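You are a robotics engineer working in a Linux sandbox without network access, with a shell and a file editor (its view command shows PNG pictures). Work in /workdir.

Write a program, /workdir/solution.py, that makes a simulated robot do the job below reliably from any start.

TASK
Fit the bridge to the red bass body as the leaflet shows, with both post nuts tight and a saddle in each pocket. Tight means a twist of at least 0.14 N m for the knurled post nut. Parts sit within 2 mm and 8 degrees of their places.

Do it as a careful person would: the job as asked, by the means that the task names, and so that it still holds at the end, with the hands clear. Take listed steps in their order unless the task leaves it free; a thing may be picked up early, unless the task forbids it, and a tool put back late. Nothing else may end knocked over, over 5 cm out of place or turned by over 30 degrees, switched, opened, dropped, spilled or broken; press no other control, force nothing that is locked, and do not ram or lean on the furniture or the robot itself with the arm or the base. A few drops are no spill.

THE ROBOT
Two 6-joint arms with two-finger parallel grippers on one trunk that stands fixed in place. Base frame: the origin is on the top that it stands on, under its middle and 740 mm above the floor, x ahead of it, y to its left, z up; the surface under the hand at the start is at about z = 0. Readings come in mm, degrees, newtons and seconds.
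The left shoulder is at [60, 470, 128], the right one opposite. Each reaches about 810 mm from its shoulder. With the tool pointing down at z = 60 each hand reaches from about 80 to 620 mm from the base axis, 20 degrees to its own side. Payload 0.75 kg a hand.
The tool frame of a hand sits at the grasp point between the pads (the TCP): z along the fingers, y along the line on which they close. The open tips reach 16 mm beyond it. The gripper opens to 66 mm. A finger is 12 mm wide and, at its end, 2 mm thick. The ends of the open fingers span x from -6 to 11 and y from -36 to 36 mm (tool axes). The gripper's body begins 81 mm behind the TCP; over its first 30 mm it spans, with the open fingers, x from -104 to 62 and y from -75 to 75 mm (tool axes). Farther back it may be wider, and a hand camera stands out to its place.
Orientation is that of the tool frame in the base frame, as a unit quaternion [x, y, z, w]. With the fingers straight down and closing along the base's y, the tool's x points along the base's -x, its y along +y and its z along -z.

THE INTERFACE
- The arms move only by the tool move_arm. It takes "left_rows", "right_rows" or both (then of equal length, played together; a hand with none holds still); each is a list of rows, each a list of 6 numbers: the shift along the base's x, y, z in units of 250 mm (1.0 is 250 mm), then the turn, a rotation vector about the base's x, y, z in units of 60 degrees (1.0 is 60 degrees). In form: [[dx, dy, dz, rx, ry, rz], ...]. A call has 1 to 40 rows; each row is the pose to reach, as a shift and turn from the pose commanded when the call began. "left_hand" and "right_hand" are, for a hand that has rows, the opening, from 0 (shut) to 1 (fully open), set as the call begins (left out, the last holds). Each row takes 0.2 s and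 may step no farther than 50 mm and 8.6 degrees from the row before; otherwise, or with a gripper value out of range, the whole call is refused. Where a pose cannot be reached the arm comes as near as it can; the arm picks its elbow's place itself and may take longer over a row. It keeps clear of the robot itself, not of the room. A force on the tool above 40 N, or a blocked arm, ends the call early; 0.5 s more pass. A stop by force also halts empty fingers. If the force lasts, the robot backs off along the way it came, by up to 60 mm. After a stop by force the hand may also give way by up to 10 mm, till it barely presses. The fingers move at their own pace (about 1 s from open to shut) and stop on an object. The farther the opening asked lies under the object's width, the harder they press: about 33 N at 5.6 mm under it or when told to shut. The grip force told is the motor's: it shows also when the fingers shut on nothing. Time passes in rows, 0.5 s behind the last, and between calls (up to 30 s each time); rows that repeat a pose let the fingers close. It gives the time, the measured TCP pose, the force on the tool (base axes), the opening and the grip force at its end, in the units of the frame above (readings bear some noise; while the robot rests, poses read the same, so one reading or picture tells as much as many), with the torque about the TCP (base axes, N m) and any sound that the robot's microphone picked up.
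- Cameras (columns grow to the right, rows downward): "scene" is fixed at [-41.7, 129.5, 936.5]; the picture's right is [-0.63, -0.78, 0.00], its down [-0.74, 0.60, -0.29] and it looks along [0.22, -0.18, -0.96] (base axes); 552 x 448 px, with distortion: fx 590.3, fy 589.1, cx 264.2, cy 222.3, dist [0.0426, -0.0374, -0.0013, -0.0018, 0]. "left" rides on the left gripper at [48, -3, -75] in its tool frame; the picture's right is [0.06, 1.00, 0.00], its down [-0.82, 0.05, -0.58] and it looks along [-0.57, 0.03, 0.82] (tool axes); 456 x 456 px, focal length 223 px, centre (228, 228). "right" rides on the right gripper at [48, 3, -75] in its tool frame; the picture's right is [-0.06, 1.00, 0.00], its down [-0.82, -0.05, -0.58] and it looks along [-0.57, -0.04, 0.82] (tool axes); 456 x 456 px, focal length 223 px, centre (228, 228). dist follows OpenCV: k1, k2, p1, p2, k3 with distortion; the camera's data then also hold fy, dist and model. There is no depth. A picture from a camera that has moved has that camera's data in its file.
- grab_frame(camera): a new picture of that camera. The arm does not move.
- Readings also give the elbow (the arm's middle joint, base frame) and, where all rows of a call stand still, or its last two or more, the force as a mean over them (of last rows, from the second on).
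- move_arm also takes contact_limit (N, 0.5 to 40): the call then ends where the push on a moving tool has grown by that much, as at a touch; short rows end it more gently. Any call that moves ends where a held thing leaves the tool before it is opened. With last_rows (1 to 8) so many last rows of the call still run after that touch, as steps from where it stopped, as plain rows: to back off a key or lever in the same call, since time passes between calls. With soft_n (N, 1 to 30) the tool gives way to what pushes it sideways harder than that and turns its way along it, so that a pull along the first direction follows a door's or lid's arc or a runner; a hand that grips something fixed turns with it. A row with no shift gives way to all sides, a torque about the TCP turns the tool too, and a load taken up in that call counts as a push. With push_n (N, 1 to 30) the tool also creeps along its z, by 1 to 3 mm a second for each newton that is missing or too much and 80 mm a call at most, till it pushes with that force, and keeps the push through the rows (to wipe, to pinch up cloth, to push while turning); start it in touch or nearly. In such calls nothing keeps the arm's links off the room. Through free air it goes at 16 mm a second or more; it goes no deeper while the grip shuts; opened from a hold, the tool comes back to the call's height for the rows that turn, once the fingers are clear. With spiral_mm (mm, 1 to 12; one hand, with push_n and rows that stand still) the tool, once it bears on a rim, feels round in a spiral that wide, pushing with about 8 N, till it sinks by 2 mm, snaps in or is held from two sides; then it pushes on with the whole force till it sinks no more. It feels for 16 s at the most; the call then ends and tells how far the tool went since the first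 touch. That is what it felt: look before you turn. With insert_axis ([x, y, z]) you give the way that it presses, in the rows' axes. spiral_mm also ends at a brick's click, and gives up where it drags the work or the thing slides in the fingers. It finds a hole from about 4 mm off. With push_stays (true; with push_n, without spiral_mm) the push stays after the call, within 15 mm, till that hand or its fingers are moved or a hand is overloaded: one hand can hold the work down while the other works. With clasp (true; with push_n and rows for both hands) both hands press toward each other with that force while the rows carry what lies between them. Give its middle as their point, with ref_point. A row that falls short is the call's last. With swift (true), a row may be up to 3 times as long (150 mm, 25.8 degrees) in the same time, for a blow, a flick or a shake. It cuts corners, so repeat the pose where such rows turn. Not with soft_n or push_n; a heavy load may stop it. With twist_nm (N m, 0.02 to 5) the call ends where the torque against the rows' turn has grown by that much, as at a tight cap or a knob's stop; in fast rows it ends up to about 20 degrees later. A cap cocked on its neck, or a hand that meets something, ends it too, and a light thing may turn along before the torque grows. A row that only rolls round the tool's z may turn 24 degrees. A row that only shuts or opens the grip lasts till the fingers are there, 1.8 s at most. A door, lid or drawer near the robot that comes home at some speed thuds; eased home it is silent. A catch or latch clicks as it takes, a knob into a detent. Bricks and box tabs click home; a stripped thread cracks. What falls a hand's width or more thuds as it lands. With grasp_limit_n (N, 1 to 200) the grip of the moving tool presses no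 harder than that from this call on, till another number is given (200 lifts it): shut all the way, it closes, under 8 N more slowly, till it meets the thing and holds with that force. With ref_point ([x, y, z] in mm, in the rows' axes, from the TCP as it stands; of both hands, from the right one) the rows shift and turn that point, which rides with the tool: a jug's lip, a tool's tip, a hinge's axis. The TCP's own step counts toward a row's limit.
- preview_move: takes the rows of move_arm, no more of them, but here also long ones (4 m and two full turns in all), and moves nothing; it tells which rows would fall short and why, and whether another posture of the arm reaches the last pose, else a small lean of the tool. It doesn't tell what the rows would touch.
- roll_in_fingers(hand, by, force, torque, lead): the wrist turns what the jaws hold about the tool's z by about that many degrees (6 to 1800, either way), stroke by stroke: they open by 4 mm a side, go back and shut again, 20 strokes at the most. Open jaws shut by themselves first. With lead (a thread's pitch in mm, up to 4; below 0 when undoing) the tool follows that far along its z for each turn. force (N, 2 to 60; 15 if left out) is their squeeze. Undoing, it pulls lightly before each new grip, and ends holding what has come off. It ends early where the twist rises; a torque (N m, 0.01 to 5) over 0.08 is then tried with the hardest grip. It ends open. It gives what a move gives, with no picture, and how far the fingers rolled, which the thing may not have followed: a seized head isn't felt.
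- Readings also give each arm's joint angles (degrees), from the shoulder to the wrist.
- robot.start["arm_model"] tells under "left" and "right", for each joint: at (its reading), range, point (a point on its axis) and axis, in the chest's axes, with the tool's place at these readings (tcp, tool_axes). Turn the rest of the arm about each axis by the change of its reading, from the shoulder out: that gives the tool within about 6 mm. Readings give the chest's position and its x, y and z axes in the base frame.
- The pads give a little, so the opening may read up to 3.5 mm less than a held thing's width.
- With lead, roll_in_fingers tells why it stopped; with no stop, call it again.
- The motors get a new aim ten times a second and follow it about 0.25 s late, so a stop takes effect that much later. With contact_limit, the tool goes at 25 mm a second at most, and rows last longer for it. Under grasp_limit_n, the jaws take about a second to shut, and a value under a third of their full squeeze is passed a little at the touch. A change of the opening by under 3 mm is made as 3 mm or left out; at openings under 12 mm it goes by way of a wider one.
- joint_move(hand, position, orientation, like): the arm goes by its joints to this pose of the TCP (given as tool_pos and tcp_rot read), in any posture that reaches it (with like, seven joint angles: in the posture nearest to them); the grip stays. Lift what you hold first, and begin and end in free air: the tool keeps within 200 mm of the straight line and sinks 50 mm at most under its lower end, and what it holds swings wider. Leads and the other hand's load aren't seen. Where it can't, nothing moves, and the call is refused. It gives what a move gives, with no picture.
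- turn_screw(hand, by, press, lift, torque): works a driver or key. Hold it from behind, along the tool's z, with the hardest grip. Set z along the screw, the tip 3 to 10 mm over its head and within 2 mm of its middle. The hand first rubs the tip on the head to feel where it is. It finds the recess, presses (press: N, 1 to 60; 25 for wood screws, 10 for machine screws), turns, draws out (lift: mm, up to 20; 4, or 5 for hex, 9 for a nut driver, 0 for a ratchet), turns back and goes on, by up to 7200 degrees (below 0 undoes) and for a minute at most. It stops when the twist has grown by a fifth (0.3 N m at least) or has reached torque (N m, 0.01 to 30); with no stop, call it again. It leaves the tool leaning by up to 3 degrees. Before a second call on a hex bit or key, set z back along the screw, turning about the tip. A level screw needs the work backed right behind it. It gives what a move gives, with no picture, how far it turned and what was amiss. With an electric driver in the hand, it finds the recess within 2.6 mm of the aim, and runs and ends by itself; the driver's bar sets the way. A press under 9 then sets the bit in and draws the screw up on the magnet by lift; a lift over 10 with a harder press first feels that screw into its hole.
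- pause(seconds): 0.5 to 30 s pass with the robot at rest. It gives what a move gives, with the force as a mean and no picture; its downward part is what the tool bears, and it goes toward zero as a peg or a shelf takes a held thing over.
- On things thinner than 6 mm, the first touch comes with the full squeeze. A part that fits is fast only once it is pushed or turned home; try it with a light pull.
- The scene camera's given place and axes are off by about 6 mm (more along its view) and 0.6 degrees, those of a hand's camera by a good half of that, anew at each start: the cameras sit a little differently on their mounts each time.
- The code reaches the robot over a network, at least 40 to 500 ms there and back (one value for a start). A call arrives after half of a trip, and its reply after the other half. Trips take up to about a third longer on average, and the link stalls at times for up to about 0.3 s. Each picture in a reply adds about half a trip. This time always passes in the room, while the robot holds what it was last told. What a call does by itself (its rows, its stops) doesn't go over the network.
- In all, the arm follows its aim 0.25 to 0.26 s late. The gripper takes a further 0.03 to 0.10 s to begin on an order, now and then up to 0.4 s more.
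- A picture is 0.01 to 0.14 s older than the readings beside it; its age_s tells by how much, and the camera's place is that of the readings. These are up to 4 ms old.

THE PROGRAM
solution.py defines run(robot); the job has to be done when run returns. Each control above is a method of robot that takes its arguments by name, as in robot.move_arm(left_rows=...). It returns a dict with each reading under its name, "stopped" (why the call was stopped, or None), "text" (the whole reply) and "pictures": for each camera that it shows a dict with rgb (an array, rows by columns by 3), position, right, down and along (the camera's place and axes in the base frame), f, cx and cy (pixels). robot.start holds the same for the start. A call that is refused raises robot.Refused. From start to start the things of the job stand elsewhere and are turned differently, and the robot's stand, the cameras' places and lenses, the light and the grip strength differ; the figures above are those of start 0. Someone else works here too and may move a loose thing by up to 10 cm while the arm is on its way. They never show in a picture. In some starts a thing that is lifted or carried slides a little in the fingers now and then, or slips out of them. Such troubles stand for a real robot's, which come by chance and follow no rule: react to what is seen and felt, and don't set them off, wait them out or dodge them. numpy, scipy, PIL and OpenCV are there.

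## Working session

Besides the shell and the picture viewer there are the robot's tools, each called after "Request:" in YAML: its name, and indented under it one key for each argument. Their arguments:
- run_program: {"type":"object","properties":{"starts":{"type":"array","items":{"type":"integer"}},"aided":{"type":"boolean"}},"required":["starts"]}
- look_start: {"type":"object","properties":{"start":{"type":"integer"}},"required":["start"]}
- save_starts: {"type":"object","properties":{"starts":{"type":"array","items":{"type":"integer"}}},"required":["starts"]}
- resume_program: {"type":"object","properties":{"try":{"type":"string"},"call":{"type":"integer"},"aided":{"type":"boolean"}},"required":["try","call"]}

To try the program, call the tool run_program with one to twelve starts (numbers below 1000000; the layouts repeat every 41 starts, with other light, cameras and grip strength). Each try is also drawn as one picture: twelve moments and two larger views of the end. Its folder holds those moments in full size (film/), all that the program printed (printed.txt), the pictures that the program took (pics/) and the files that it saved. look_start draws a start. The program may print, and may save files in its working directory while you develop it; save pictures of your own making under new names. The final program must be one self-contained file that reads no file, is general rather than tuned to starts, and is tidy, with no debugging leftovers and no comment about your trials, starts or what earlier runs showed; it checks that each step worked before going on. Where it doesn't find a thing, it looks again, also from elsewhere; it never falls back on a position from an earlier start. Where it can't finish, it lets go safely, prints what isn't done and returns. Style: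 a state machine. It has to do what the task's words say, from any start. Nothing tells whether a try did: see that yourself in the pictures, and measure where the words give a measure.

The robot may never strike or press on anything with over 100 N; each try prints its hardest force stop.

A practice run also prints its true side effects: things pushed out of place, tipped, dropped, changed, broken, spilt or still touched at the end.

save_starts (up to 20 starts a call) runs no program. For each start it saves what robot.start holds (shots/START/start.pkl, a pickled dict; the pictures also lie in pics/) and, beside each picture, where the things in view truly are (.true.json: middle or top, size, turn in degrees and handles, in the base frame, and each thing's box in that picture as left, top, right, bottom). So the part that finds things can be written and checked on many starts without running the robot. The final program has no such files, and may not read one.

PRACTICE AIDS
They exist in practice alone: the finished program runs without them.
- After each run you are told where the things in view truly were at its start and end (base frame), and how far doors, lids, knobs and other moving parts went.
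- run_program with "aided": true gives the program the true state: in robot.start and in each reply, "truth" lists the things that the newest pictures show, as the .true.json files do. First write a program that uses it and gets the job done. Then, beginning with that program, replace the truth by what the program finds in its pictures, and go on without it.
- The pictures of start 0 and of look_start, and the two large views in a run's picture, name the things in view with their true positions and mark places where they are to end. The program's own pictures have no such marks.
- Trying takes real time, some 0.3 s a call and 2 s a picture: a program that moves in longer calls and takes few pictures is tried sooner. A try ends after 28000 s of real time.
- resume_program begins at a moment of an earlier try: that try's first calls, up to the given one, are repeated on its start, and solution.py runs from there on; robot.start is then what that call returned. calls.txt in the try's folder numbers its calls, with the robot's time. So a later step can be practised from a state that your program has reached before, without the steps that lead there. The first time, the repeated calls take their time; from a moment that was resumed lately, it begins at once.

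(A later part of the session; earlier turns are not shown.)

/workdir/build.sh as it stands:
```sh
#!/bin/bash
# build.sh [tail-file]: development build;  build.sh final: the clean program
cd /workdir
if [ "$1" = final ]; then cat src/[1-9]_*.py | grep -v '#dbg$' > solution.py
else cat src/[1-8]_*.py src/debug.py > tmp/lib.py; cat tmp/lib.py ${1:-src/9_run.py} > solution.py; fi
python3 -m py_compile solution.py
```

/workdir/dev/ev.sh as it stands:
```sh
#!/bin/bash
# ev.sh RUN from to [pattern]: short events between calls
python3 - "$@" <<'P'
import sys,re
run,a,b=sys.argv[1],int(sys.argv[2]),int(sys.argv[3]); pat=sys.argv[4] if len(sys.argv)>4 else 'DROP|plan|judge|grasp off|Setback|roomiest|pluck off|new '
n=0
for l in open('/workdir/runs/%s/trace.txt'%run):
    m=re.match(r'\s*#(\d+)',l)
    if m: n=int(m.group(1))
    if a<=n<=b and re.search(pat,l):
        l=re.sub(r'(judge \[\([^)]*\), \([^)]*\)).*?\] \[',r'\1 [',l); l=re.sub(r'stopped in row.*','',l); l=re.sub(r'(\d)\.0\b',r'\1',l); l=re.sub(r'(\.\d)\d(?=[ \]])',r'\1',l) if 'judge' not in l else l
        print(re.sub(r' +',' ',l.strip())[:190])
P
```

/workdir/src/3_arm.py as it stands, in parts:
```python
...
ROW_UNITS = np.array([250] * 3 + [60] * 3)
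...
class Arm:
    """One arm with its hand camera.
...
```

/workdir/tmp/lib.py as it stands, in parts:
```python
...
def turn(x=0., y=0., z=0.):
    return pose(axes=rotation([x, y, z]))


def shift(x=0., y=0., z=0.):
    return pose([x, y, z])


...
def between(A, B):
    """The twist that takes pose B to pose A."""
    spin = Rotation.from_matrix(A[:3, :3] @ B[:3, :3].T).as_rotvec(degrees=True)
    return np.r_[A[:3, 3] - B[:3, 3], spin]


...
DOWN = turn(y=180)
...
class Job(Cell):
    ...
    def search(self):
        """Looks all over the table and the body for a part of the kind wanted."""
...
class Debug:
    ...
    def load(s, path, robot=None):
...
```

```bash
cd /workdir && cat src/6_job.py src/9_run.py
```

```text
# ------------------------------------------------------------------ the state machine

# how far above its place a part first meets the posts or the pocket's rim
ENTRY = {'bar': POST_TOP - WHEEL_TOP, 'nut': POST_TOP - WHEEL_TOP - BAR_TOP, 'saddle': POCKET_DEPTH}
THREAD = 3.5                                # how far above its place the thread's start stops a nut
STROKE = 168.                               # the wrist turns a nut from minus this angle to plus this angle
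TIGHT = 0.14                                # N m
MOST_STROKES = 14                           # twice as many as the post's thread takes
MOST_STATES = 80                            # that may go into one part


class Job(Cell):
    """Each state is a method that returns the next state, or raises a Setback."""

    def __init__(self, robot):
        super().__init__(robot)
        self.surveys = self.searches = self.heading = 0

    def run(self):
        state, spent = self.survey, Counter()
        while state:
            spent[self.slot] += 1
            if spent[self.slot] > MOST_STATES or self.surveys > 6 or self.searches > 2:
                state = self.finish
            try:
                DBG.state(self, state)  #dbg
                state = state()
            except (Setback, self.robot.Refused) as setback:
                print('Setback:', setback)
                state = {self.finish: None, self.recover: self.survey}.get(state, self.recover)
        for slot in self.slots:
            if not slot.filled:
                print(f'Not done: the {slot.kind} at {slot.pose[0, 3]:+.0f} mm along the bridge.')

    # ---- finding things

    def survey(self):
        """Looks the table over with both hands' cameras, calibrates the arms, and maps what stands about."""
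        self.body, self.parts, views = None, [], {arm: [] for arm in self.arms}
        inward = 25 * (self.surveys % 3)
        self.surveys += 1
        for arm in (self.right, self.left) if self.held is None else (self.arm,):
            side = np.sign(arm.shoulder[1])
            for x, y, lean in ((450, 190, 25), (430, 170, 0), (280, 170, 0), (120, 170, 0)):
                self.travel(arm, shift(x - inward, side * (y - inward), 235) @ turn(y=-lean) @ DOWN,
                            opening=FULL_OPENING if self.held is None else None)
                views[arm].append(arm.look())
            if self.held is None:
                self.find_fingers(views[arm])
            for view in views[arm]:
                self.sight_body(view)
        if self.body is None:
            self.seek_body(views)
        if self.held is None:
            helper, self.fitter = sorted(self.arms, key=lambda arm: arm.stretch(self.body.pose @ DOWN))
            middle, distances = placed(self.body.pose, [0, -40, 45]), range(260, 420, 20)
            for arm, headings in ((self.fitter, (0, 90, -90, 180)), (helper, (0, -35, 35))):
                views[arm] += [self.sight_body(view) for view in self.views_of(arm, middle, headings, distances[:6])]
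                if arm is helper and self.parts:
                    nearest = sorted((part.middle for part in self.parts), key=lambda p: norm(p - helper.shoulder))
                    views[arm] += self.views_of(arm, np.mean(nearest[:3], axis=0), (0, 90, -90), distances)
                for view in views[arm][::-1]:
                    self.sight_parts(view)
        for part in list(self.parts):
            self.enter(part, part.pose)
        self.terrain = Terrain()
        for arm in self.arms:
            if sum(sighting.arm is arm for sighting in self.calibration.sightings) > 3:
                for view in views[arm]:
                    self.notice(view)
        self.terrain.build(self.body.pose, self.slots)
        DBG.world(self)  #dbg
        return self.choose if self.held is None else self.set_down

    def seek_body(self, views):
        """Looks for the body's marks from more sides, over the middle of what these pictures show red."""
        cells = Terrain.CELLS + [0, 0, BODY_TOP]
        red = np.any([view.lookup(view.colours().red, view.project(cells)) for arm in views for view in views[arm]], 0)
        if red.any():
            middle = np.median(cells[red], axis=0)
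            arm = self.nearer_arm(middle)
            for view in self.views_of(arm, middle, (0, 90, -90, 45, -45, 180), range(300, 420, 20)):
                views[arm].append(self.sight_body(view))
                if self.body:
                    return
        raise Setback('the body is not in sight')

    def nearer_arm(self, target):
        if self.held is not None:
            return self.arm
        return max(self.arms, key=lambda arm: min(0, 540 - norm(target - arm.shoulder)) + 40 * (arm is self.arm))

    def views_of(self, arm, target, headings, distances, ahead=22):
        """Pictures of a target from those of these sides that the arm can reach."""
        for heading in headings:
            T = self.viewpoint(arm, target, distances, heading, ahead)
            if T is not None:
                self.travel(arm, T, opening=FULL_OPENING if self.held is None else None)
                yield arm.look()

    def choose(self):
        """Picks the next empty place, in the leaflet's order, and a part for it: one on the body, or the handiest."""
        self.part, self.slot = None, next((slot for slot in self.slots if not slot.filled), None)
        self.terrain.build(self.body.pose, self.slots)
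        if self.slot is None:
            return self.review
        if self.slot.started:
            return self.screw
        plans = {part: self.best_plan(part) for part in self.parts if part.kind == self.slot.kind}
        costs = {part: (part.middle[2] < BODY_TOP, (plan.cost if plan else 30) + 8 * len(part.tried))
                 for part, plan in plans.items() if plan or part.doubtful}
        if not costs:
            return self.search
        self.part = min(costs, key=costs.get)
        return self.examine if self.part.doubtful else self.approach

    def turned_up(self, kind, known):
        return any(part.kind == kind and part not in known for part in self.parts)

    def one_short(self, kind):
        """Whether the list has fewer parts of a kind than there are empty places."""
        return sum(part.kind == kind for part in self.parts) < sum(s.kind == kind and not s.filled for s in self.slots)

    def retrace(self):
        """Looks round the place where the part in work was lost, till it turns up."""
        kind, place, known = self.part.kind, self.part.middle, list(self.parts)
        place[2] = self.terrain.around(place, 20)[:, 2].clip(0, POST_TOP).mean()

        for heading, distance in ((0, 270), (0, 180), (90, 180), (-90, 180), (180, 180), (30, 200), (-30, 200)):
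            if self.turned_up(kind, known):
                break
            for view in self.views_of(self.nearer_arm(place), place, [heading], range(distance, 420, 20), ahead=12):
                self.notice(view)
                if distance < 250 and not self.turned_up(kind, known):
                    self.rummage(view, kind, place)
        for part in self.parts:
            part.doubtful |= part not in known and self.part.doubtful
        return self.choose

    def search(self):
        """Looks all over the table and the body for a part of the kind wanted."""
        self.searches += 1
        kind, site, known, self.mirages = self.slot.kind, self.body.pose[:3, 3], list(self.parts), []
        targets = [np.array([x, y, 0.]) for x in (60, 220, 380, 540) for y in (-320, -160, 0, 160, 320)]
        targets.sort(key=lambda target: norm(target - site - [100, 170, 0]))
        for target in targets + [placed(self.body.pose, [0, y, BODY_TOP]) for y in (0, 0, -120)]:
            self.heading = wrapped(self.heading + 70, 170)
            distances = range(200 if target[2] else 260, 520, 40)
            for view in islice(self.views_of(self.nearer_arm(target), target, (self.heading, 0), distances, 14), 1):
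                self.notice(view)
                if target[2] or self.searches > 1:
                    self.rummage(view, kind, target)
            if self.turned_up(kind, known):
                self.searches -= 1
                break
        return self.choose

    def examine(self):
        """Looks from several sides at a part that may have toppled, to tell how it lies."""
        part, arm = self.part, self.nearer_arm(self.part.middle)
        headings = np.array([0, 110, -110, 55, -55]) + 25 * len(part.tried)
        views = list(islice(self.views_of(arm, part.middle, headings, range(150, 330, 15)), 3))
        if self.slots[0].filled and norm((self.body.pose[:3, 3] - part.middle)[:2]) < 75:
            for view in views:
                self.site(view)
            self.terrain.build(self.body.pose, self.slots)
        for slot in self.slots:
            near = norm(middle_of(part.kind, self.body.pose @ slot.pose) - part.middle) < 12
            if near and slot.kind == part.kind != 'nut' and not slot.filled:
                if sum(self.sits(view, slot) for view in views) > len(views) / 2:
                    self.parts, slot.filled = self.others(part), True
                    return self.choose
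        score, X = self.judge(views) if views else (0, None)
        if score < 0.45:
            self.parts = self.others(part)
            self.mirages.append(part.middle)
            return self.retrace if self.one_short(part.kind) else self.choose
        self.enter(part, X)
        for slot in self.slots:
            off = between(part.pose, self.body.pose @ slot.pose)
            on_post = norm(off[:2]) < 4 and off[2] > -5 and tilt_of(part.pose) < 12
            if on_post and slot.kind == part.kind == 'nut' and not slot.filled:
                self.parts, slot.started = self.others(part), True
                return self.choose
        plan = self.best_plan(part)
        awkward = plan is None or plan.gap < 1.5 or score < 0.65 or len(part.tried) % 3 == 2
        part.doubtful = awkward and part.kind != 'bar'
        return self.pluck if part.doubtful else self.approach

    # ---- fetching a part

    def approach(self):
        """Hovers over the part until a close look has settled how to take it."""
        for attempt in range(6):
            plan = self.best_plan(self.part)
            if plan is None:
                raise Setback(f'the {self.part.kind} is out of reach')
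            DBG.note('plan', self.part.kind, plan.arm.side, round(plan.cost, 1), plan.direct, between(self.part.pose @ plan.grip, DOWN))  #dbg
            self.plan, hover = plan, backed(self.part.pose @ plan.grip, HOVER)
            off = plan.arm.miss(hover)
            if attempt and norm(off[:2]) < 4 + 2 * attempt and abs(off[2]) < 14 and norm(off[3:]) < 10:
                return self.grasp
            self.travel(plan.arm, hover, opening=GRIPS[self.part.kind].opening)
            self.resight(plan.arm.look(), afresh=True)
        raise Setback(f'the {self.part.kind} does not stay put')

    def grasp(self):
        """Steers the fingers down round the part, shuts them and lifts it."""
        arm, grip, kind = self.arm, self.plan.grip, self.part.kind
        arm.glide(backed(self.part.pose @ grip, 14), rows=20, trust=0.5)
        X = self.resight(arm.look())
        for _ in range(3):
            arm.land(backed(X @ grip, 14), [4, 3, 6, 2, 2, 3], 4)
            arm.land(X @ grip, [0.9, 1.4, 1.2, 1, 1, 1.5])
            X = self.resight(arm.look())
            DBG.note('grasp off', arm.miss(X @ grip))  #dbg
            if (np.abs(arm.miss(X @ grip)) < [1.8, 3, 2.3, 3, 3, 4]).all():
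                break
        else:
            raise Setback(f'the fingers do not get round the {kind}')
        middle = inverse(arm.tool) @ X @ MIDDLE[kind]
        squaring = np.degrees(np.cross(middle[:3, :3] @ self.plan.across, [0, 1, 0]))
        arm.set_fingers(0)
        if not -2.5 < arm.opening - GRIPS[kind].width < 1.8:
            raise Setback(f'the fingers did not shut on the {kind}')
        self.lift(moved(middle, np.r_[0, -middle[1, 3], 0, squaring]) @ inverse(MIDDLE[kind]))
        if not self.plan.direct:
            return self.set_down
        return {'bar': self.fit_bar, 'nut': self.start_nut, 'saddle': self.fit_saddle}[kind]

    def pluck(self):
        """Takes a part out of a tight or unclear place, to set it on the open table."""
        T, self.plan = self.roomiest_plan()
        arm = self.plan.arm
        self.travel(arm, arm.in_reach(backed(T, 30)), opening=WIDE)
        arm.land(arm.in_reach(backed(T, 18)), [2, 3, 6, 2, 2, 3], 4)
        arm.land(T, [0.9, 1.4, 1.2, 1, 1, 1.5])
        DBG.note('pluck off', arm.miss(T), DBG.truth(self))  #dbg
        if (np.abs(arm.miss(T)[:3]) > 4).any():
            raise Setback(f'the fingers do not get round the {self.part.kind}')
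        arm.set_fingers(0)
        self.lift(inverse(self.plan.grip))
        return self.set_down

    def lift(self, held):
        """Lifts the part that the fingers have shut on, and checks that it has come along."""
        self.held, self.parts = held, self.others(self.part)
        self.arm.glide(self.arm.in_reach(backed(self.arm.tool, HOVER)), rows=8, trust=0.3)
        self.sight_held(self.arm.look())

    def set_down(self):
        """Sets the held part down where the fitting hand can take it."""
        arm, X = self.arm, self.free_spot()
        self.travel(arm, shift(z=25) @ X @ inverse(self.held))
        clear = self.sight_held(arm.look())
        arm.glide(shift(z=4) @ X @ inverse(self.held), rows=20, trust=0.5)
        for depth in (0.5, 1.5, 3):
            arm.glide(shift(z=-depth) @ X @ inverse(self.held), trust=0)
            if (arm.tool @ self.held - X)[2, 3] < 1.2:
                break
        left, leans = arm.tool @ self.held, tilt_of(X) > 3
        self.part = Thing(self.part.kind, left if leans else flattened(left), self.part.doubtful or leans or not clear)
        self.parts.append(self.part)
        self.open_fingers()
        self.withdraw()
        return self.choose

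    def open_fingers(self):
        self.arm.set_fingers(GRIPS[self.slot.kind].opening)
        self.held = None

    def withdraw(self):
        self.arm.glide(self.arm.in_reach(backed(self.arm.true_pose(self.arm.aim), HOVER)), rows=8, trust=0.3)

    # ---- fitting a part

    def seat_for(self, site, angle):
        """The tool's pose that puts the held part in its place; for a nut, with the wrist rolled to this angle."""
        place, arm = site @ self.slot.pose, self.fitter
        if self.slot.kind == 'nut':
            T = arm.in_reach(place @ DOWN @ shift(z=-TIP))
            q = arm.solve(T)
            return place @ DOWN @ turn(z=0 if q is None else angle - arm.clockwise * q[5]) @ shift(*-self.held[:3, 3])
        seats = [place @ turn(z=spin) @ inverse(self.held) for spin in (0, 180)]
        return max(seats, key=lambda T: -T[:3, 0] @ site[:3, 0])

    def sight_seat(self):
        """Takes a picture of the held part and of the site.  Returns the tool's pose that seats the part."""
        view, kind = self.fitter.look(), self.slot.kind
        if not self.sight_held(view):
            raise Setback(f'the {kind} does not show clearly in the fingers')
        if tilt_of(self.held) < 170 or kind == 'nut' and (abs(self.held[0, 3]) > 2.5 or self.held[2, 3] > TIP + 6.5):
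            raise Setback(f'the {kind} has slid in the fingers')
        X = view.tool @ self.held
        view.cover(placed(X, CORNERS[kind]))
        site = self.site(view)
        DBG.note('part from place', between(X, site @ self.slot.pose), DBG.truth(self))  #dbg
        return self.seat_for(site, self.fitter.rolled)

    def over(self, seat, height):
        return self.fitter.in_reach(shift(z=height) @ seat)

    def height_over(self, seat):
        return (self.fitter.tool - seat)[2, 3]

    def line_up(self):
        """Brings the held part just above its place.  Returns the tool's pose that seats it."""
        arm, kind = self.fitter, self.slot.kind
        self.travel(arm, self.over(self.seat_for(self.body.pose, -STROKE), ENTRY[kind] + 18))
        seat = self.sight_seat()
        arm.glide(self.over(seat, ENTRY[kind] + 9 + arm.scatter(seat)), trust=0.7)
        return self.poise(seat, 5)

    def poise(self, seat, tries=3):
        """Brings the held part just clear of the posts or the pocket's rim, and aims anew."""
        scatter = self.fitter.scatter(seat)
        above = self.over(seat, ENTRY[self.slot.kind] + 3.5 + scatter)
        self.fitter.land(above, [0.8, 0.8, 1.5 + scatter, 0.4, 0.4, 0.6], tries)
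        return self.sight_seat()

    def press(self, seat, height, enough):
        """Lowers the held part to this height over its seat, and steers against any drift till it is below `enough`."""
        arm, aim = self.fitter, np.array([0., 0., height])
        for _ in range(5):
            arm.settle(arm.line(arm.in_reach(shift(*aim) @ seat), 0.8), trust=0)
            off = ((arm.tool - seat) @ self.held)[:3, 3]
            DBG.note('pressed', aim, off, np.array(arm.reply[arm.side + '_wrist_force']))  #dbg
            if off[2] < enough or arm.blocked:
                return
            aim -= [*0.7 * off[:2], 1.5 * (norm(off[:2]) < 1 or off[2] > ENTRY[self.slot.kind] + 1)]

    def off_seat(self, seat):
        """How far the held part is from its place, after a look whether it has slid in the fingers."""
        place = seat @ self.held
        self.sight_held(self.fitter.look())
        DBG.note('off seat', (self.fitter.tool @ self.held - place)[:3, 3], DBG.truth(self))  #dbg
        return (self.fitter.tool @ self.held - place)[:3, 3]

    def fit_bar(self):
        """Slips the bar over both posts and lowers it onto their wheels."""
        seat = self.line_up()
        for _ in range(6):
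            self.press(seat, ENTRY['bar'] - 5, ENTRY['bar'] - 2.5)
            seat = self.sight_seat()
            if self.height_over(seat) < ENTRY['bar'] - 1.5:
                self.press(seat, -1, 1.5)
                seat = self.sight_seat()
                if self.height_over(seat) < 2.5:
                    return self.inspect
            seat = self.poise(seat)
        raise Setback('the bar does not go over the posts')

    def fit_saddle(self):
        """Lowers the saddle into its pocket."""
        seat = self.line_up()
        for _ in range(6):
            self.press(seat, -0.5, 1.6)
            height = self.off_seat(seat)[2]
            if height < 2.2:
                return self.inspect
            if height > ENTRY['saddle'] + 4:
                break
            seat = self.poise(seat)
        self.doubt(self.slot)
        raise Setback('the saddle does not go into its pocket')

    def inspect(self):
        """Lets the part go and checks that it sits in its place."""
        self.open_fingers()
        self.withdraw()
        self.slot.filled = self.sits(self.fitter.look(), self.slot)
        if not self.slot.filled:
            self.doubt(self.slot)
        return self.choose

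    def doubt(self, slot, attitude=np.eye(4)):
        """Counts whatever is in a slot as a loose part, to be examined."""
        slot.reset()
        part = Thing(slot.kind, self.body.pose @ slot.pose @ attitude, doubtful=True)
        self.enter(part, part.pose)

    def start_nut(self):
        """Sets the nut on its post and gives it the first turn.  A nut that sinks past the thread is upside down."""
        arm, seat = self.fitter, self.line_up()
        for _ in range(6):
            self.press(seat, THREAD + 0.5, THREAD + 1.1)
            arm.settle(arm.line(arm.in_reach(shift(z=-5) @ arm.true_pose(arm.aim)), 0.8), trust=0)
            off = self.off_seat(seat)
            if off[2] < THREAD - 2.2:
                self.held = self.held @ FLIPPED
                raise Setback('the nut is upside down')
            if norm(off[:2]) < 2 and self.thread_takes():
                self.open_fingers()
                return self.screw
            seat = self.poise(seat)
        raise Setback('the thread does not take the nut')

    def thread_takes(self):
        """Gives the held nut one turn and pulls lightly.  Returns whether it hangs on."""
        arm, self.slot.started = self.fitter, True
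        arm.roll(STROKE, 10)
        turned = arm.tool
        arm.glide(arm.in_reach(shift(z=6) @ turned), rows=16, trust=0)
        DBG.note('pulled', between(arm.tool, turned), arm.opening)  #dbg
        self.slot.started = self.height_over(turned) < 3
        if not self.slot.started:
            arm.roll(-STROKE)
        return self.slot.started

    def get_round_nut(self, angle, along, height):
        """Rolls the wrist to this angle over the nut on its post, and steers the open fingers down round it."""
        arm = self.fitter

        def aim(site, rise=0.):
            T = site @ self.slot.pose @ shift(z=height + rise + TIP) @ DOWN
            return arm.in_reach(T @ turn(z=yaw_of(inverse(T) @ arm.tool)) @ shift(x=-along))

        if norm(arm.miss(aim(self.body.pose))[:3]) > 25:
            self.travel(arm, aim(self.body.pose, 25), opening=GRIPS['nut'].opening)
        else:
            for rise in (9, 15, 21):
                arm.follow(arm.line(aim(self.body.pose, rise)))
                if self.height_over(aim(self.body.pose)) > 2:
                    break
        if arm.roll(angle):
            raise Setback('the fingers catch on the bridge')
        T = aim(self.site(arm.look()))
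        arm.land(T, [0.9, 1.3, 1.3, 1, 1, 3])
        DBG.note('centre', arm.miss(T), DBG.truth(self))  #dbg
        if (np.abs(arm.miss(T)[:3]) > 3).any():
            raise Setback('the fingers do not get round the nut')

    def shut_on_nut(self):
        self.fitter.set_fingers(0)
        if self.fitter.opening < GRIPS['nut'].width - 4:
            self.doubt(self.slot)
            raise Setback('the nut is off its post')

    def screw(self):
        """Runs the nut down, a stroke of the wrist at a time, till the twist rises."""
        self.slot.strokes += 1
        if self.slot.strokes > MOST_STROKES:
            self.doubt(self.slot, FLIPPED)
            raise Setback('the nut turns without going down')
        self.get_round_nut(-STROKE, 0.7, 3.2)
        self.shut_on_nut()
        stopped = self.fitter.roll(STROKE, 10, twist_nm=0.1)
        self.open_fingers()
        return self.tighten if stopped else self.screw

    def tighten(self):
        """Takes the nut low and with the pads' middle, and turns it on in small steps, measuring the twist.

        The fingers slip in the end; the nearer that is to the twist wanted, the more often they go at it again.
        """
        arm, slot, twists = self.fitter, self.slot, []
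        self.get_round_nut(-110 + 47 * ((len(slot.twists) + 1) % 4), 2.2, 2.2)
        friction = np.mean([arm.nudge() for _ in range(7)])
        self.shut_on_nut()
        while len(twists) < 24 and sum(twist > TIGHT / 2 for twist in twists) < 14:
            twists.append(arm.nudge() - friction)
        self.open_fingers()
        slot.twists.append(np.convolve(twists, np.ones(3) / 3, 'valid').max())
        DBG.note('tight', round(friction, 3), np.array(twists), np.array(slot.twists), arm.reply[arm.side + '_gripper_force'], DBG.truth(self))  #dbg
        shares = np.array(slot.twists) / TIGHT
        if shares[-1] < 0.6 and (shares > 0.6).sum() < 2:
            return self.screw
        if (shares > 1.4).sum() < 1 and (shares > 1.2).sum() < 2 and (shares > 1).sum() < 5 and len(shares) < 14:
            return self.tighten
        if shares.max() < 1:
            print(f'Not sure: the fingers slip on a nut at {max(slot.twists):.2f} N m.')
        slot.filled = True
        self.withdraw()
        return self.choose

    # ---- ending, and setbacks

    def review(self):
        """Looks at the finished bridge from several sides, till each nut and saddle has been seen in its place."""
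        self.slot, unseen, middle = self.slots[-1], self.slots[1:], placed(self.body.pose, [0, 0, 60])
        for view in self.views_of(self.fitter, middle, (-50, 130, 40, -140, 0), range(170, 400, 20), 6):
            unseen = [slot for slot in unseen if not self.sits(view, slot)]
            if not unseen:
                return self.finish
        for slot in unseen:
            if slot.kind == 'nut':
                slot.filled = False
            else:
                self.doubt(slot)
        return self.choose

    def recover(self):
        """Gets the hand clear after a setback, and finds out if it still holds its part."""
        arm, part, had_it = self.arm, self.part, self.held is not None
        if had_it:
            arm.set_fingers(0)
            if self.slot.started or arm.opening < GRIPS[part.kind].width - 4:
                part.pose, part.doubtful, self.held = arm.tool @ self.held, True, None
        elif part in self.parts:
            part.tried.append(arm.tool)
            part.doubtful = True
        if self.held is None and self.slot:
            arm.set_fingers(max(arm.opening, GRIPS[self.slot.kind].opening))
        if arm.tool[2, 3] < 110:
            arm.play(arm.line(arm.in_reach(backed(arm.tool, HOVER))))
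        if self.body is None or not self.terrain.built:
            return self.survey
        if self.held is not None:
            return self.set_down
        lost = part and part not in self.parts and not self.slot.started
        return self.retrace if lost and (had_it or self.one_short(part.kind)) else self.choose

    def finish(self):
        """Sets down what is still held and takes both hands away."""
        for _ in range(3):
            try:
                if self.held is not None:
                    self.set_down()
            except Setback:
                self.recover()
        for arm in (self.arm, *self.arms):
            self.park(arm)


def run(robot):
    robot = DBG.begin(robot)  #dbg
    Job(robot).run()
    DBG.end()  #dbg
```

```bash
cd /workdir && sed -n 128,156p src/5_cell.py; dev/ev.sh 048_start33 463 524 '.' | cut -c1-170 | head -110
```

```text
            view.hidden[:] = False
            fit = max((fit_edges(view, lambda eye: edges, view.tool, [5, 5, 5, .02, .02, .02], view.tool @ shift(x, y),
                                 (8, 5, 3, 2, 1.5, 1.5)) for x in (-6, -2, 2, 6) for y in (-4, 0, 4)),
                      key=lambda fit: fit.matched)
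            DBG.note('fingers', arm.side, fit.matched, round(fit.share, 2), between(fit.pose, view.tool)[:3])  #dbg
            mounts.append((fit.share, between(inverse(fit.pose) @ view.pose, arm.mount)[:3]))
        best = max(share for share, _ in mounts)
        if best < 0.6:
            raise Setback(f'the {arm.side} camera does not show its fingers')
        change = np.median([change for share, change in mounts if share > best - 0.1], axis=0)
        arm.first_mount = shift(*change) @ arm.first_mount

    def sight_body(self, view):
        """Looks for the body's marks anywhere in the picture and calibrates the arm by them.  Returns the picture."""
        view.refresh()
        spread = [30, 30, 15, 5, 5, 20]
        X = find_body(view, spread, self.body and self.body.pose)
        if X is not None:
            self.cover_fitted(view, X)
            fit = fit_edges(view, EDGES['body'], X, spread, reaches=(2, 1.5, 1.5))
            DBG.note('body', view.arm.side, fit.matched, round(fit.share, 2), between(fit.pose, np.eye(4)))  #dbg
            if fit.share > 0.85 and fit.matched >= 70:
                self.body = self.body or Thing('body', flattened(fit.pose))
                self.calibration.add_pose(view, self.body, fit)
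                self.calibration.solve()
        return view

    def cover_fitted(self, view, site, first=0):
        for slot in self.slots[first:]:
#465 site 209 0.9 [ 0.1 0.1 -0.0 0.3 -0.0 -0.1]
#465 fitted saddle 69 0.9 0.9 [ 0.0 -0.0 -0.5 0.3 0.2 -0.0] ('TRUE', [318, -40, 60], 92, 0)
#465 == choose 5
#465 == approach 6
#465 plan saddle left 16.3 False [58.3 61.2 18.3 0. 25. 0. ]
#468 measure saddle 113 0.9 0.9 [49.4 61.6 -0.4 0.3 0.7 87.8] ('TRUE', [330, -175, 32], -89, 0)
#468 plan saddle left 13.5 False [58.3 61.3 17.9 0.4 25. -2.0]
#468 == grasp 6
#470 measure saddle 90 1 1 [49.9 61.1 -0.2 0.3 0.7 88.3]
#471 land [-3.4 1.3 15.8 -0.2 -0.0 -0.4] [0.3 4.6 1.8]
#472 land [-3.5 1.2 15.7 -0.1 -0.0 -0.3] [-0.1 4.1 1.3]
#473 land [-3.6 1.3 15.7 -0.1 -0.0 -0.3] [0.1 3.5 2.8]
#474 land [-3.3 1.4 15.2 -0.1 -0.0 -0.2] [-0.1 2.8 3.4]
#475 land [-3.4 1.5 15.1 -0.1 -0.1 -0.2] [0. 3.3 2.2]
#476 land [-3.4 1.5 15.0 -0.1 -0.1 -0.2] [-0.4 2.8 2.8]
#477 land [-3.4 1.4 14.9 -0.0 -0.1 -0.2] [0.9 1.7 3.3]
#478 land [-3.3 1.4 14.8 -0.0 -0.1 -0.2] [-0.4 2.4 2.8]
#479 measure saddle 90 1 1 [49.7 61.6 -0.8 0.5 0.5 88.4 ]
#479 grasp off [-3.4 2.0 15.5 -0.0 -0.1 -0.3]
#480 land [-0.5 -1.4 3.2 0.8 -0.3 0.3] [-0.8 4.6 -2.4]
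#481 land [-1.6 0.6 9.9 -0.4 -0.0 -0.3] [0.6 0.6 1.1]
#482 land [-1.7 0.3 9.3 -0.2 -0.0 -0.2] [-0.9 2.8 2. ]
#483 land [-2.0 0.4 9.2 -0.2 -0.1 -0.2] [0.8 2.3 1.6]
#484 land [-2.0 0.4 9.1 -0.2 -0.1 -0.2] [-0.2 3.1 1. ]
#485 land [-2.1 0.4 8.9 -0.2 -0.1 -0.2] [-0.2 2.7 1.9]
#486 land [-2.0 0.2 8.9 -0.1 -0.1 -0.2] [-0.7 1.5 2.2]
#487 land [-2.1 0.1 8.7 -0.1 -0.1 -0.2] [-1. 2.1 2.7]
#488 land [-2.0 0.0 8.6 -0.1 -0.1 -0.2] [-0.5 2.6 0.9]
#489 measure saddle 52 1 1 [49.4 61.5 -0.1 0.3 0.7 88.8]
#489 grasp off [-1.5 -0.0 8.1 0.0 -0.1 -0.6]
#490 land [-2.4 -1.1 -1.8 1. -0.3 0.3 ] [-0.3 5.1 -0.5]
#491 land [-2.6 -1.1 12.2 1. -0.3 0.3 ] [-1.1 4.3 0.7]
#492 land [-2.6 -0.9 12.3 0.8 -0.3 0.2] [-0.4 6. 0. ]
#493 land [-2.7 -0.8 12.4 0.8 -0.3 0.2] [-1.1 4.2 -0.2]
#494 land [-2.9 -0.6 12.4 0.8 -0.3 0.2] [ 0.5 3.2 -0.8]
#495 land [-2.9 -0.5 12.5 0.8 -0.3 0.2] [-0.6 4.3 0.9]
#496 land [-3.0 -0.4 12.4 0.8 -0.3 0.2] [-0.5 3.7 0.6]
#497 land [-3.0 -0.3 12.5 0.9 -0.3 0.2] [-1.6 3.2 0. ]
#498 land [-3.1 -0.3 12.6 0.8 -0.3 0.6] [0.5 4. 1.1]
#499 measure saddle 90 1 1 [49.8 61.7 -0.3 0.5 0.4 88.2 ]
#499 grasp off [-3.6 -0.2 12.6 0.5 -0.3 1.1]
Setback: the fingers do not get round the saddle
#499 == recover 6
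#501 == choose 6
#501 == examine 6
#503 move_arm {'left_hand': 1} stopped:
Setback: the left arm:
#503 == recover 6
#505 == choose 6
#505 == examine 6
#508 judge [(0.96, 1, 0, 3), (0.95, 1, 0, 4) [47.77 61.01 -3.06 1.49 1.03 89.15] ('TRUE', [330, -175, 32], -89, 0)
#508 == pluck 6
#508 roomiest 5.2 [-269.0 111.3 15.5 -35.1 -14.5 -131.2]
#510 land [-52.0 -14.1 11.9 7.7 -17.4 2.8] [-0.4 1. 0.4]
#511 land [-52.0 -21.3 4.9 8.5 -16.1 3.9] [-0.5 -3.7 -0.4]
#512 land [-49.1 -24.8 -0.2 8.8 -14.7 4.1] [-0.1 -1.4 -1.6]
#513 land [-42.3 -28.8 -1.4 9.5 -12.3 4.1] [-0.4 -0.9 -1.6]
#514 move_arm {} stopped:
Setback: the left arm:
#514 == recover 6
#516 == choose 6
#516 == examine 6
#516 tight route 8.3 20
#517 move_arm {'left_hand': 1} stopped:
Setback: the left arm:
#517 == recover 6
#518 == choose 6
#518 == examine 6
#518 tight route 6.7 -17.2
#523 judge [(-1.38, 1, 0, 3)] [-354.94 102.83 -3.06 1.49 1.03 89.15] ('TRUE', [330, -175, 32], -89, 0)
#523 == retrace 6
```

```bash
cd /workdir && cat src/debug.py dev/run.py; ls runs/048_start33 runs/048_start33/film | head -40
```

```text
# ------------------------------------------------------------------ development only
import pickle, os, sys, time
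np.set_printoptions(precision=2, suppress=True, linewidth=200)
class Logged:
    def __init__(s, robot): s._r = robot; s.start = robot.start; s.Refused = robot.Refused; s.n = 0; s.log = []
    def __getattr__(s, name):
        if name.startswith('_'): raise AttributeError(name)
        f = getattr(s._r, name)
        def call(**k):
            o = f(**k); s.n += 1
            s.log.append((name, {a: b for a, b in k.items()}, {a: b for a, b in o.items() if a != 'pictures'}))
            if name not in ('grab_frame', 'preview_move') and (o.get('stopped') or name != 'move_arm' or set(k) & {'push_n', 'spiral_mm', 'twist_nm'}):
                print('   #%d' % s.n, name, {a: b for a, b in k.items() if 'rows' not in a}, 'stopped:', o.get('stopped'), '|', ' '.join(l for l in o['text'].split('\n') if 'sound' in l or 'heard' in l))
            elif 'sound' in o.get('text', ''): print('   #%d' % s.n, 'SOUND', [l for l in o['text'].split('\n') if 'sound' in l])
            return o
        return call
    def __reduce__(s): return (int, (0,))
class Debug:
    robot = None; fits = {}; count = 0; quiet = False
    def note(s, *a):
        if not s.quiet: print('#%d' % (s.robot.n if s.robot else 0), *a)
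    def fit(s, view, fit, points, good, shown):
        if len(s.fits) > 1500: del s.fits[next(iter(s.fits))]
        s.fits[id(fit.covariance)] = (fit.covariance, view.project(points), good, shown)
    looks = {}
    def look(s, arm):
        s.looks[s.robot.n] = (arm.side, arm.joints, arm.opening, arm.errors, arm.first_mount, arm.balance)
    def landing(s, arm):
        s.last_landing = between(arm.true_pose(arm.joints), arm.true_pose(arm.aim))
    def show(s, view, fits, name, half=None, sc=None):
        fits = [f for f in ([fits] if isinstance(fits, Fit) else fits) if id(f.covariance) in s.fits]
        U = np.vstack([s.fits[id(f.covariance)][1][s.fits[id(f.covariance)][3]] for f in fits] + [np.zeros((0, 2))])
        if not len(U): U = np.array([[0, 0], [456, 456.]])
        lo, hi = U.min(0), U.max(0); half = half or int(max(40, (hi - lo).max() / 2 + 15)); c = ((lo + hi) / 2).astype(int)
        sc = 300 / half / 2 * (1.5 if half > 70 else 1)
        im = cv2.copyMakeBorder((255 * (view.rgb[..., ::-1] / 255.) ** .75).astype(np.uint8), half, half, half, half, 0)[c[1]:c[1] + 2 * half, c[0]:c[0] + 2 * half]
        im = cv2.resize(im, None, fx=sc, fy=sc, interpolation=cv2.INTER_CUBIC)
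        for f in fits:
            _, uv, good, shown = s.fits[id(f.covariance)]
            for u, g, sh in zip(uv - c + half, good, shown):
                if sh: cv2.circle(im, tuple(np.round(((u + .5) * sc - .5) * 16).astype(int)), 13, (255, 255, 0) if g else (255, 0, 255), -1, cv2.LINE_AA, 4)
        if s.robot is None: s.image = im; return
        os.makedirs('dbg', exist_ok=True); s.count += 1
        cv2.imwrite('dbg/%03d_%s.png' % (s.robot.n, name), im)
    def world(s, job):
        for a in job.arms: print(a.side, 'errors', a.errors)
        print('body', between(job.body.pose, np.eye(4))[PLANAR], 'parts', [(p.kind, *np.round(between(p.pose, np.eye(4))[PLANAR]).astype(int).tolist()) for p in job.parts])
        print('chi', [(x.arm.side[0] + x.thing.kind[:2], round(float(norm(Calibration.linearise(x)[0])), 1)) for x in job.calibration.sightings if x.thing.kind == 'body' or norm(Calibration.linearise(x)[0]) > 2])
        h = job.terrain.height; im = cv2.applyColorMap((255 * np.sqrt(np.minimum(h, 265) / 265)).astype(np.uint8), cv2.COLORMAP_VIRIDIS)
        im = cv2.resize(im.transpose(1, 0, 2)[::-1], None, fx=2, fy=2, interpolation=cv2.INTER_NEAREST)
        for p in job.parts:
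            for x, y, z, r in carried(p.pose, part_hull(p.kind)):
                cv2.circle(im, (int((x + 100) / 2), int((480 - y) / 2)), int(r / 2), {'bar': (255, 255, 255), 'nut': (0, 0, 255), 'saddle': (0, 255, 255)}[p.kind], -1)
        cv2.imwrite('terrain.png', im)
    def state(s, job, state):
        print('#%d' % s.robot.n, '==', state.__name__, job.slots.index(job.slot) if job.slot else '')
        job.next = state.__name__
        s.checkpoint(job, job.next)
    def checkpoint(s, job, name):
        import copy
        j = copy.copy(job); j.__dict__.pop('survey', None); j.__dict__.pop('survey_', None)
        if j.terrain is not None:
            j.terrain = copy.copy(j.terrain); j.terrain.distance = None
        os.makedirs('ck', exist_ok=True)
        class P(pickle.Pickler):
            def persistent_id(self, o):
                return o.__name__ if isinstance(o, type) and globals().get(o.__name__) is o and o.__module__ == __name__ else None
        import gzip
        with gzip.open('ck/%03d_%s.pkl' % (s.robot.n, name), 'wb', 1) as f: P(f, protocol=1).dump(j)
    def load(s, path, robot=None):
        import gzip
        class U(pickle.Unpickler):
            def persistent_load(self, name): return globals().get(name, Job)
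        with gzip.open(path, 'rb') as f: j = U(f).load()
        if j.terrain.built and j.body: j.terrain.build(j.body.pose, j.slots)
        j.robot = robot
        for a in j.arms: a.robot = robot
        return j
    def truth(s, job):
        T = s.robot.log[-1][2].get('truth') if s.robot else None
        if not T: return ''
        bar = [t for t in T if t['name'] == 'bridge bar']; c = job.fitter.tool[:3, 3]
        t = min(T, key=lambda t: norm(np.array(t['centre']) - c))
        return 'TRUE', t['centre'], t['yaw'], t['tilt']
    def resume(s, run, call, robot):
        import glob
        robot.n = call
        return s.load(sorted(glob.glob('/workdir/runs/%s/ck/%03d_*.pkl' % (run, call)), key=os.path.getmtime)[-1], robot)
    def begin(s, robot):
        s.robot = Logged(robot); s.t0 = time.time(); return s.robot
    def end(s):
        pickle.dump((s.robot.start, s.robot.log, s.looks), open('log.pkl', 'wb')); print('calls', s.robot.n, 'real s', round(time.time() - s.t0), 'cpu', round(time.process_time()))
DBG = Debug()
def run(robot):
    import traceback, contextlib, io
    robot = DBG.begin(robot); out = open('trace.txt', 'w', 1)
    with contextlib.redirect_stdout(out):
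        try:
            if RESUME:
                job = DBG.resume(*min(RESUME, key=lambda r: norm(np.array(pickle.load(open('/workdir/runs/%s/log.pkl' % r[0], 'rb'))[1][r[1] - 1][2]['right_tool_pos']) - robot.start['right_tool_pos'])), robot); job.survey_, first = job.survey, getattr(job, job.next)
                def once():
                    del job.survey
                    return first()
                once.__name__ = job.next; job.survey = once
            else: job = Job(robot)
            job.run()
        except Exception: traceback.print_exc(file=out)
        DBG.end()
    L = open('trace.txt').read().split('\n')
    print('\n'.join([l[:110] for l in L if l.startswith(('Setback', 'Not done'))][:12] + L[-2:]), 'CRASH' * any('Traceback' in l for l in L))
RESUME = None
runs/048_start33:
calls.txt
ck
dbg
film
film.png
log.pkl
pics
printed.txt
solution.py
terrain.png
trace.txt

runs/048_start33/film:
00_0s.png
01_60s.png
02_104s.png
03_183s.png
04_272s.png
05_442s.png
06_612s.png
07_907s.png
08_1062s.png
09_1315s.png
10_1547s.png
11_1872s.png
```

```bash
cd /workdir && python3 - <<'P'
import pickle
s,log,_=pickle.load(open('runs/048_start33/log.pkl','rb'))
for n in (468,469,471,472,481,491,502,503,504,509,510,511,513,514,515,517,519,520,521,522):
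    name,a,o=log[n-1]
    print('----',n,name, o.get('left_tool_pos'), o.get('left_joint angles'), o.get('left_elbow'))
    t=o['text']
    print('\n'.join(l for l in t.split('\n') if not l.startswith(('left_','right_','clock','chest')))[:500])
P
```

```text
---- 468 grab_frame None None None
taken
---- 469 move_arm [60.3, 50.7, 30.6] [79.4, 22.7, 0.0, 101.2, 26.1, 61.2, 63.6] [90.9, 301.9, 382.1]
left hand out of reach, approached as far as the arm can: row 7 (row 7: the arm would meet the robot's body; short by 6.0 mm and 1.0 degrees)
left joints allow a turn about the tool's z of: [0.0, -80.0]
---- 471 move_arm [59.9, 51.3, 29.8] [79.4, 22.8, 0.0, 101.2, 26.1, 61.3, 63.7] [92.1, 302.0, 382.0]
left hand out of reach, approached as far as the arm can: row 1 (row 1: the arm would meet the robot's body; short by 10.0 mm and 1.0 degrees)
left joints allow a turn about the tool's z of: [0.0, -80.0]
---- 472 move_arm [59.8, 51.3, 29.7] [79.4, 22.8, 0.0, 101.2, 26.1, 61.3, 63.7] [92.1, 302.1, 380.9]
left hand out of reach, approached as far as the arm can: row 1 (row 1: the arm would meet the robot's body; short by 8.0 mm and 1.0 degrees)
left joints allow a turn about the tool's z of: [0.0, -80.0]
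---- 481 move_arm [59.0, 52.7, 23.0] [79.5, 23.2, 0.0, 102.1, 26.6, 59.9, 63.1] [91.9, 300.0, 379.9]
left hand out of reach, approached as far as the arm can: row 3 (row 3: the arm would meet the robot's body; short by 5.0 mm and 1.0 degrees)
left joints allow a turn about the tool's z of: [0.0, -80.0]
---- 491 move_arm [58.8, 54.0, 26.0] [79.4, 23.3, 0.0, 101.3, 26.2, 61.7, 64.6] [92.1, 299.1, 380.0]
left hand out of reach, approached as far as the arm can: row 1 (row 1: the arm would meet the robot's body; short by 10.0 mm and 1.0 degrees)
left joints allow a turn about the tool's z of: [0.0, -80.0]
---- 502 move_arm [57.6, 51.7, 30.3] [79.4, 23.4, 0.0, 100.3, 26.4, 62.9, 65.2] [92.1, 299.1, 380.0]
left hand out of reach, approached as far as the arm can: row 1 (row 1: the arm would meet the robot's body; short by 27.0 mm and 1.0 degrees)
left joints allow a turn about the tool's z of: [170.0, -70.0]
---- 503 move_arm [57.5, 51.4, 28.5] [79.3, 23.7, 0.0, 100.3, 26.7, 62.8, 65.0] [92.0, 298.1, 379.0]
left joints allow a turn about the tool's z of: [170.0, -70.0]
stops so far: 1
stopped in row 3 (left hand): the arm was blocked (arm near the robot's body); the commanded pose is now the measured one
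---- 504 move_arm [57.4, 51.4, 28.5] [79.4, 23.7, 0.0, 100.3, 26.8, 62.8, 65.0] [92.0, 298.1, 379.0]
left joints allow a turn about the tool's z of: [170.0, -70.0]
stops so far: 1
---- 509 move_arm [96.2, 94.2, 52.0] [81.9, 4.1, 0.0, 122.9, 8.4, 36.8, -53.6] [71.1, 390.1, 422.9]
left joints allow a turn about the tool's z of: [120.0, -230.0]
stops so far: 1
---- 510 move_arm [96.4, 93.9, 35.0] [82.3, 6.2, 0.0, 124.0, 7.3, 33.4, -52.0] [72.1, 379.1, 420.1]
left joints allow a turn about the tool's z of: [120.0, -220.0]
stops so far: 1
---- 511 move_arm [101.4, 88.9, 28.0] [81.3, 7.6, 0.0, 124.2, 9.5, 30.9, -53.7] [74.9, 372.0, 416.9]
left joints allow a turn about the tool's z of: [120.0, -230.0]
stops so far: 1
---- 513 move_arm [101.6, 75.7, 22.9] [80.5, 9.3, 0.0, 124.0, 15.5, 26.7, -59.1] [78.1, 364.0, 414.0]
left joints allow a turn about the tool's z of: [110.0, -230.0]
stops so far: 1
---- 514 move_arm [100.1, 74.3, 23.0] [80.9, 9.3, 0.0, 124.2, 15.3, 25.9, -59.2] [77.1, 363.8, 413.9]
left joints allow a turn about the tool's z of: [110.0, -230.0]
stops so far: 2, the hardest at 50 N
stopped in row 7 (left hand): the force on the tool passed its limit at 50 N (the readings are from after the stop); the commanded pose is now the measured one
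---- 515 move_arm [100.1, 74.4, 23.0] [80.9, 9.3, 0.0, 124.2, 15.4, 25.9, -59.3] [77.1, 363.8, 413.9]
left joints allow a turn about the tool's z of: [110.0, -230.0]
stops so far: 2, the hardest at 50 N
---- 517 move_arm [-34.4, -28.7, 416.1] [80.8, 9.0, 0.0, 68.9, 66.1, 71.5, -87.2] [76.9, 366.0, 414.9]
left hand out of reach, approached as far as the arm can: row 12 (row 12: the arm would meet the robot's body; short by 5.0 mm and 1.0 degrees)
left joints allow a turn about the tool's z of: [80.0, -260.0]
stops so far: 3, the hardest at 50 N
stopped in row 13 (left hand): the arm was blocked (arm near the robot's body); the commanded pose is now the measured one
---- 519 move_arm [-149.0, 106.7, 396.2] [92.1, 9.1, 0.0, 80.2, 83.6, 100.3, -74.8] [55.9, 363.9, 415.1]
left hand out of reach, approached as far as the arm can: row 14 (row 14: the arm would meet the robot's body; short by 15.0 mm and 5.0 degrees)
left joints allow a turn about the tool's z of: [100.0, -90.0]
stops so far: 3, the hardest at 50 N
---- 520 move_arm [-149.0, 106.5, 396.3] [92.1, 9.2, 0.0, 80.1, 83.6, 100.3, -74.8] [55.9, 363.9, 415.1]
left hand out of reach, approached as far as the arm can: row 1 (row 1: the arm would meet the robot's body; short by 25.0 mm and 2.0 degrees)
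left joints allow a turn about the tool's z of: [100.0, -80.0]
stops so far: 3, the hardest at 50 N
---- 521 grab_frame None None None
taken
---- 522 move_arm [-136.2, 122.2, 564.7] [91.3, 30.8, 0.0, 15.0, 104.2, 104.0, -29.9] [55.0, 265.1, 355.3]
left hand out of reach, approached as far as the arm can: row 6 (row 6: the arm is stretched; short by 13.0 mm and 1.0 degrees)
left joints allow a turn about the tool's z of: [150.0, -200.0]
stops so far: 3, the hardest at 50 N
```

View /workdir/runs/048_start33/film.png

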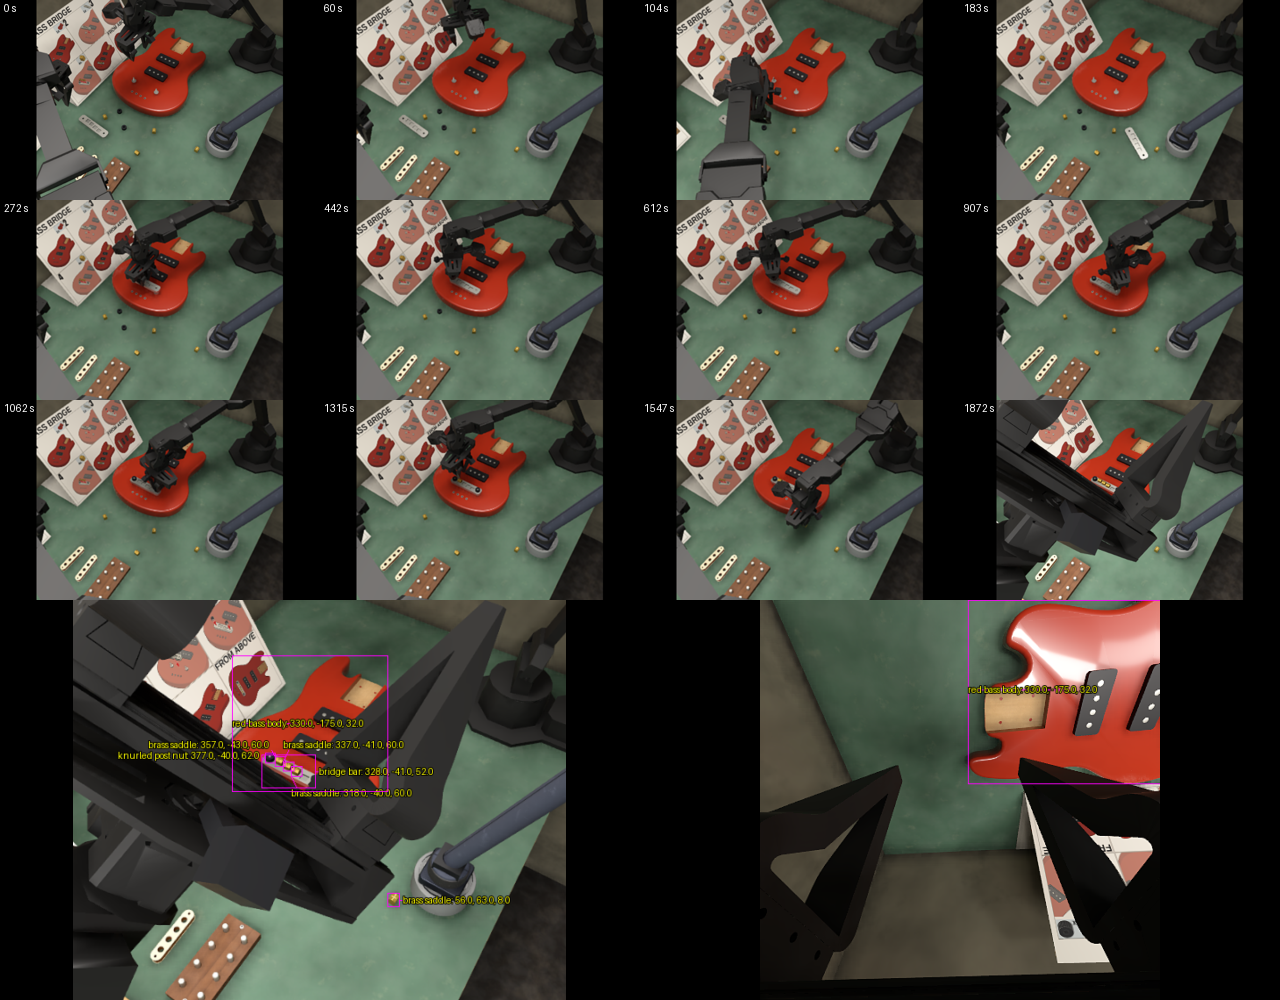

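```bash
cd /workdir && python3 - <<'P'
import pickle,glob,re,collections
# how often rows fell short in recent runs, and why
C=collections.Counter()
for f in sorted(glob.glob('runs/04[58]_*/log.pkl')):
    s,log,_=pickle.load(open(f,'rb'))
    out=[]
    for n,(name,a,o) in enumerate(log,1):
        for l in o.get('text','').split('\n'):
            if 'out of reach' in l:
                m=re.search(r'\(row \d+: (.*?); short by ([\d.]+) mm and ([\d.]+)',l)
                out.append((n,m.group(1)[-14:],m.group(2),m.group(3)) if m else (n,l))
    print(f[5:16],len(out),out[:6])
print(log[468][2].keys())
P
cat > dev/probe.py <<'P'
def run(robot):
    import pickle
    arms = {s: Arm(robot, s) for s in ('left', 'right')}
    out = []
    for side, sg in (('left', 1), ('right', -1)):
        arm = arms[side]
        for bearing in (20, 50, 80):
            d = np.array([np.cos(np.radians(bearing)), sg * np.sin(np.radians(bearing)), 0])
            for z in (12, 60, 160):
                for yaw in (-90, -45, 0, 45, 90, 135):
                    for lean in (0, 25, -25):
                        if z > 12 and (lean or yaw % 90): continue
                        if side == 'right' and (bearing != 50 or lean): continue
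                        R = turn(z=yaw) @ turn(y=lean) @ DOWN
                        A, B = shift(*d * 230 + [0, 0, z]) @ R, shift(*d * 20 + [0, 0, z]) @ R
                        rows = [(between(T, arm.commanded) / ROW_UNITS).tolist() for T in (A, B)]
                        try: o = robot.preview_move(**{side + '_rows': rows})
                        except robot.Refused as e: o = {'text': str(e)}
                        out.append((side, bearing, z, yaw, lean, o))
    pickle.dump(out, open('probe.pkl', 'wb'))
    print(out[0], out[1][-1]['text'], out[2][-1]['text'])
P
./build.sh dev/probe.py
```

```text
045_start1/ 0 []
045_start11 0 []
045_start12 0 []
045_start15 0 []
045_start16 0 []
045_start18 0 []
045_start24 0 []
045_start3/ 0 []
045_start5/ 0 []
045_start50 0 []
045_start6/ 0 []
045_start8/ 0 []
048_start19 0 []
048_start20 0 []
048_start22 0 []
048_start25 0 []
048_start26 0 []
048_start27 0 []
048_start29 0 []
048_start30 0 []
048_start31 0 []
048_start32 0 []
048_start33 64 [(469, "e robot's body", '6.0', '1.0'), (471, "e robot's body", '10.0', '1.0'), (472, "e robot's body", '8.0', '1.0'), (473, "e robot's body", '8.0', '1.0'), (474, "e robot's body", '7.0', '1.0'), (475, "e robot's body", '9.0', '1.0')]
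048_start35 0 []Traceback (most recent call last):
  File "<stdin>", line 13, in <module>
IndexError: list index out of range
```

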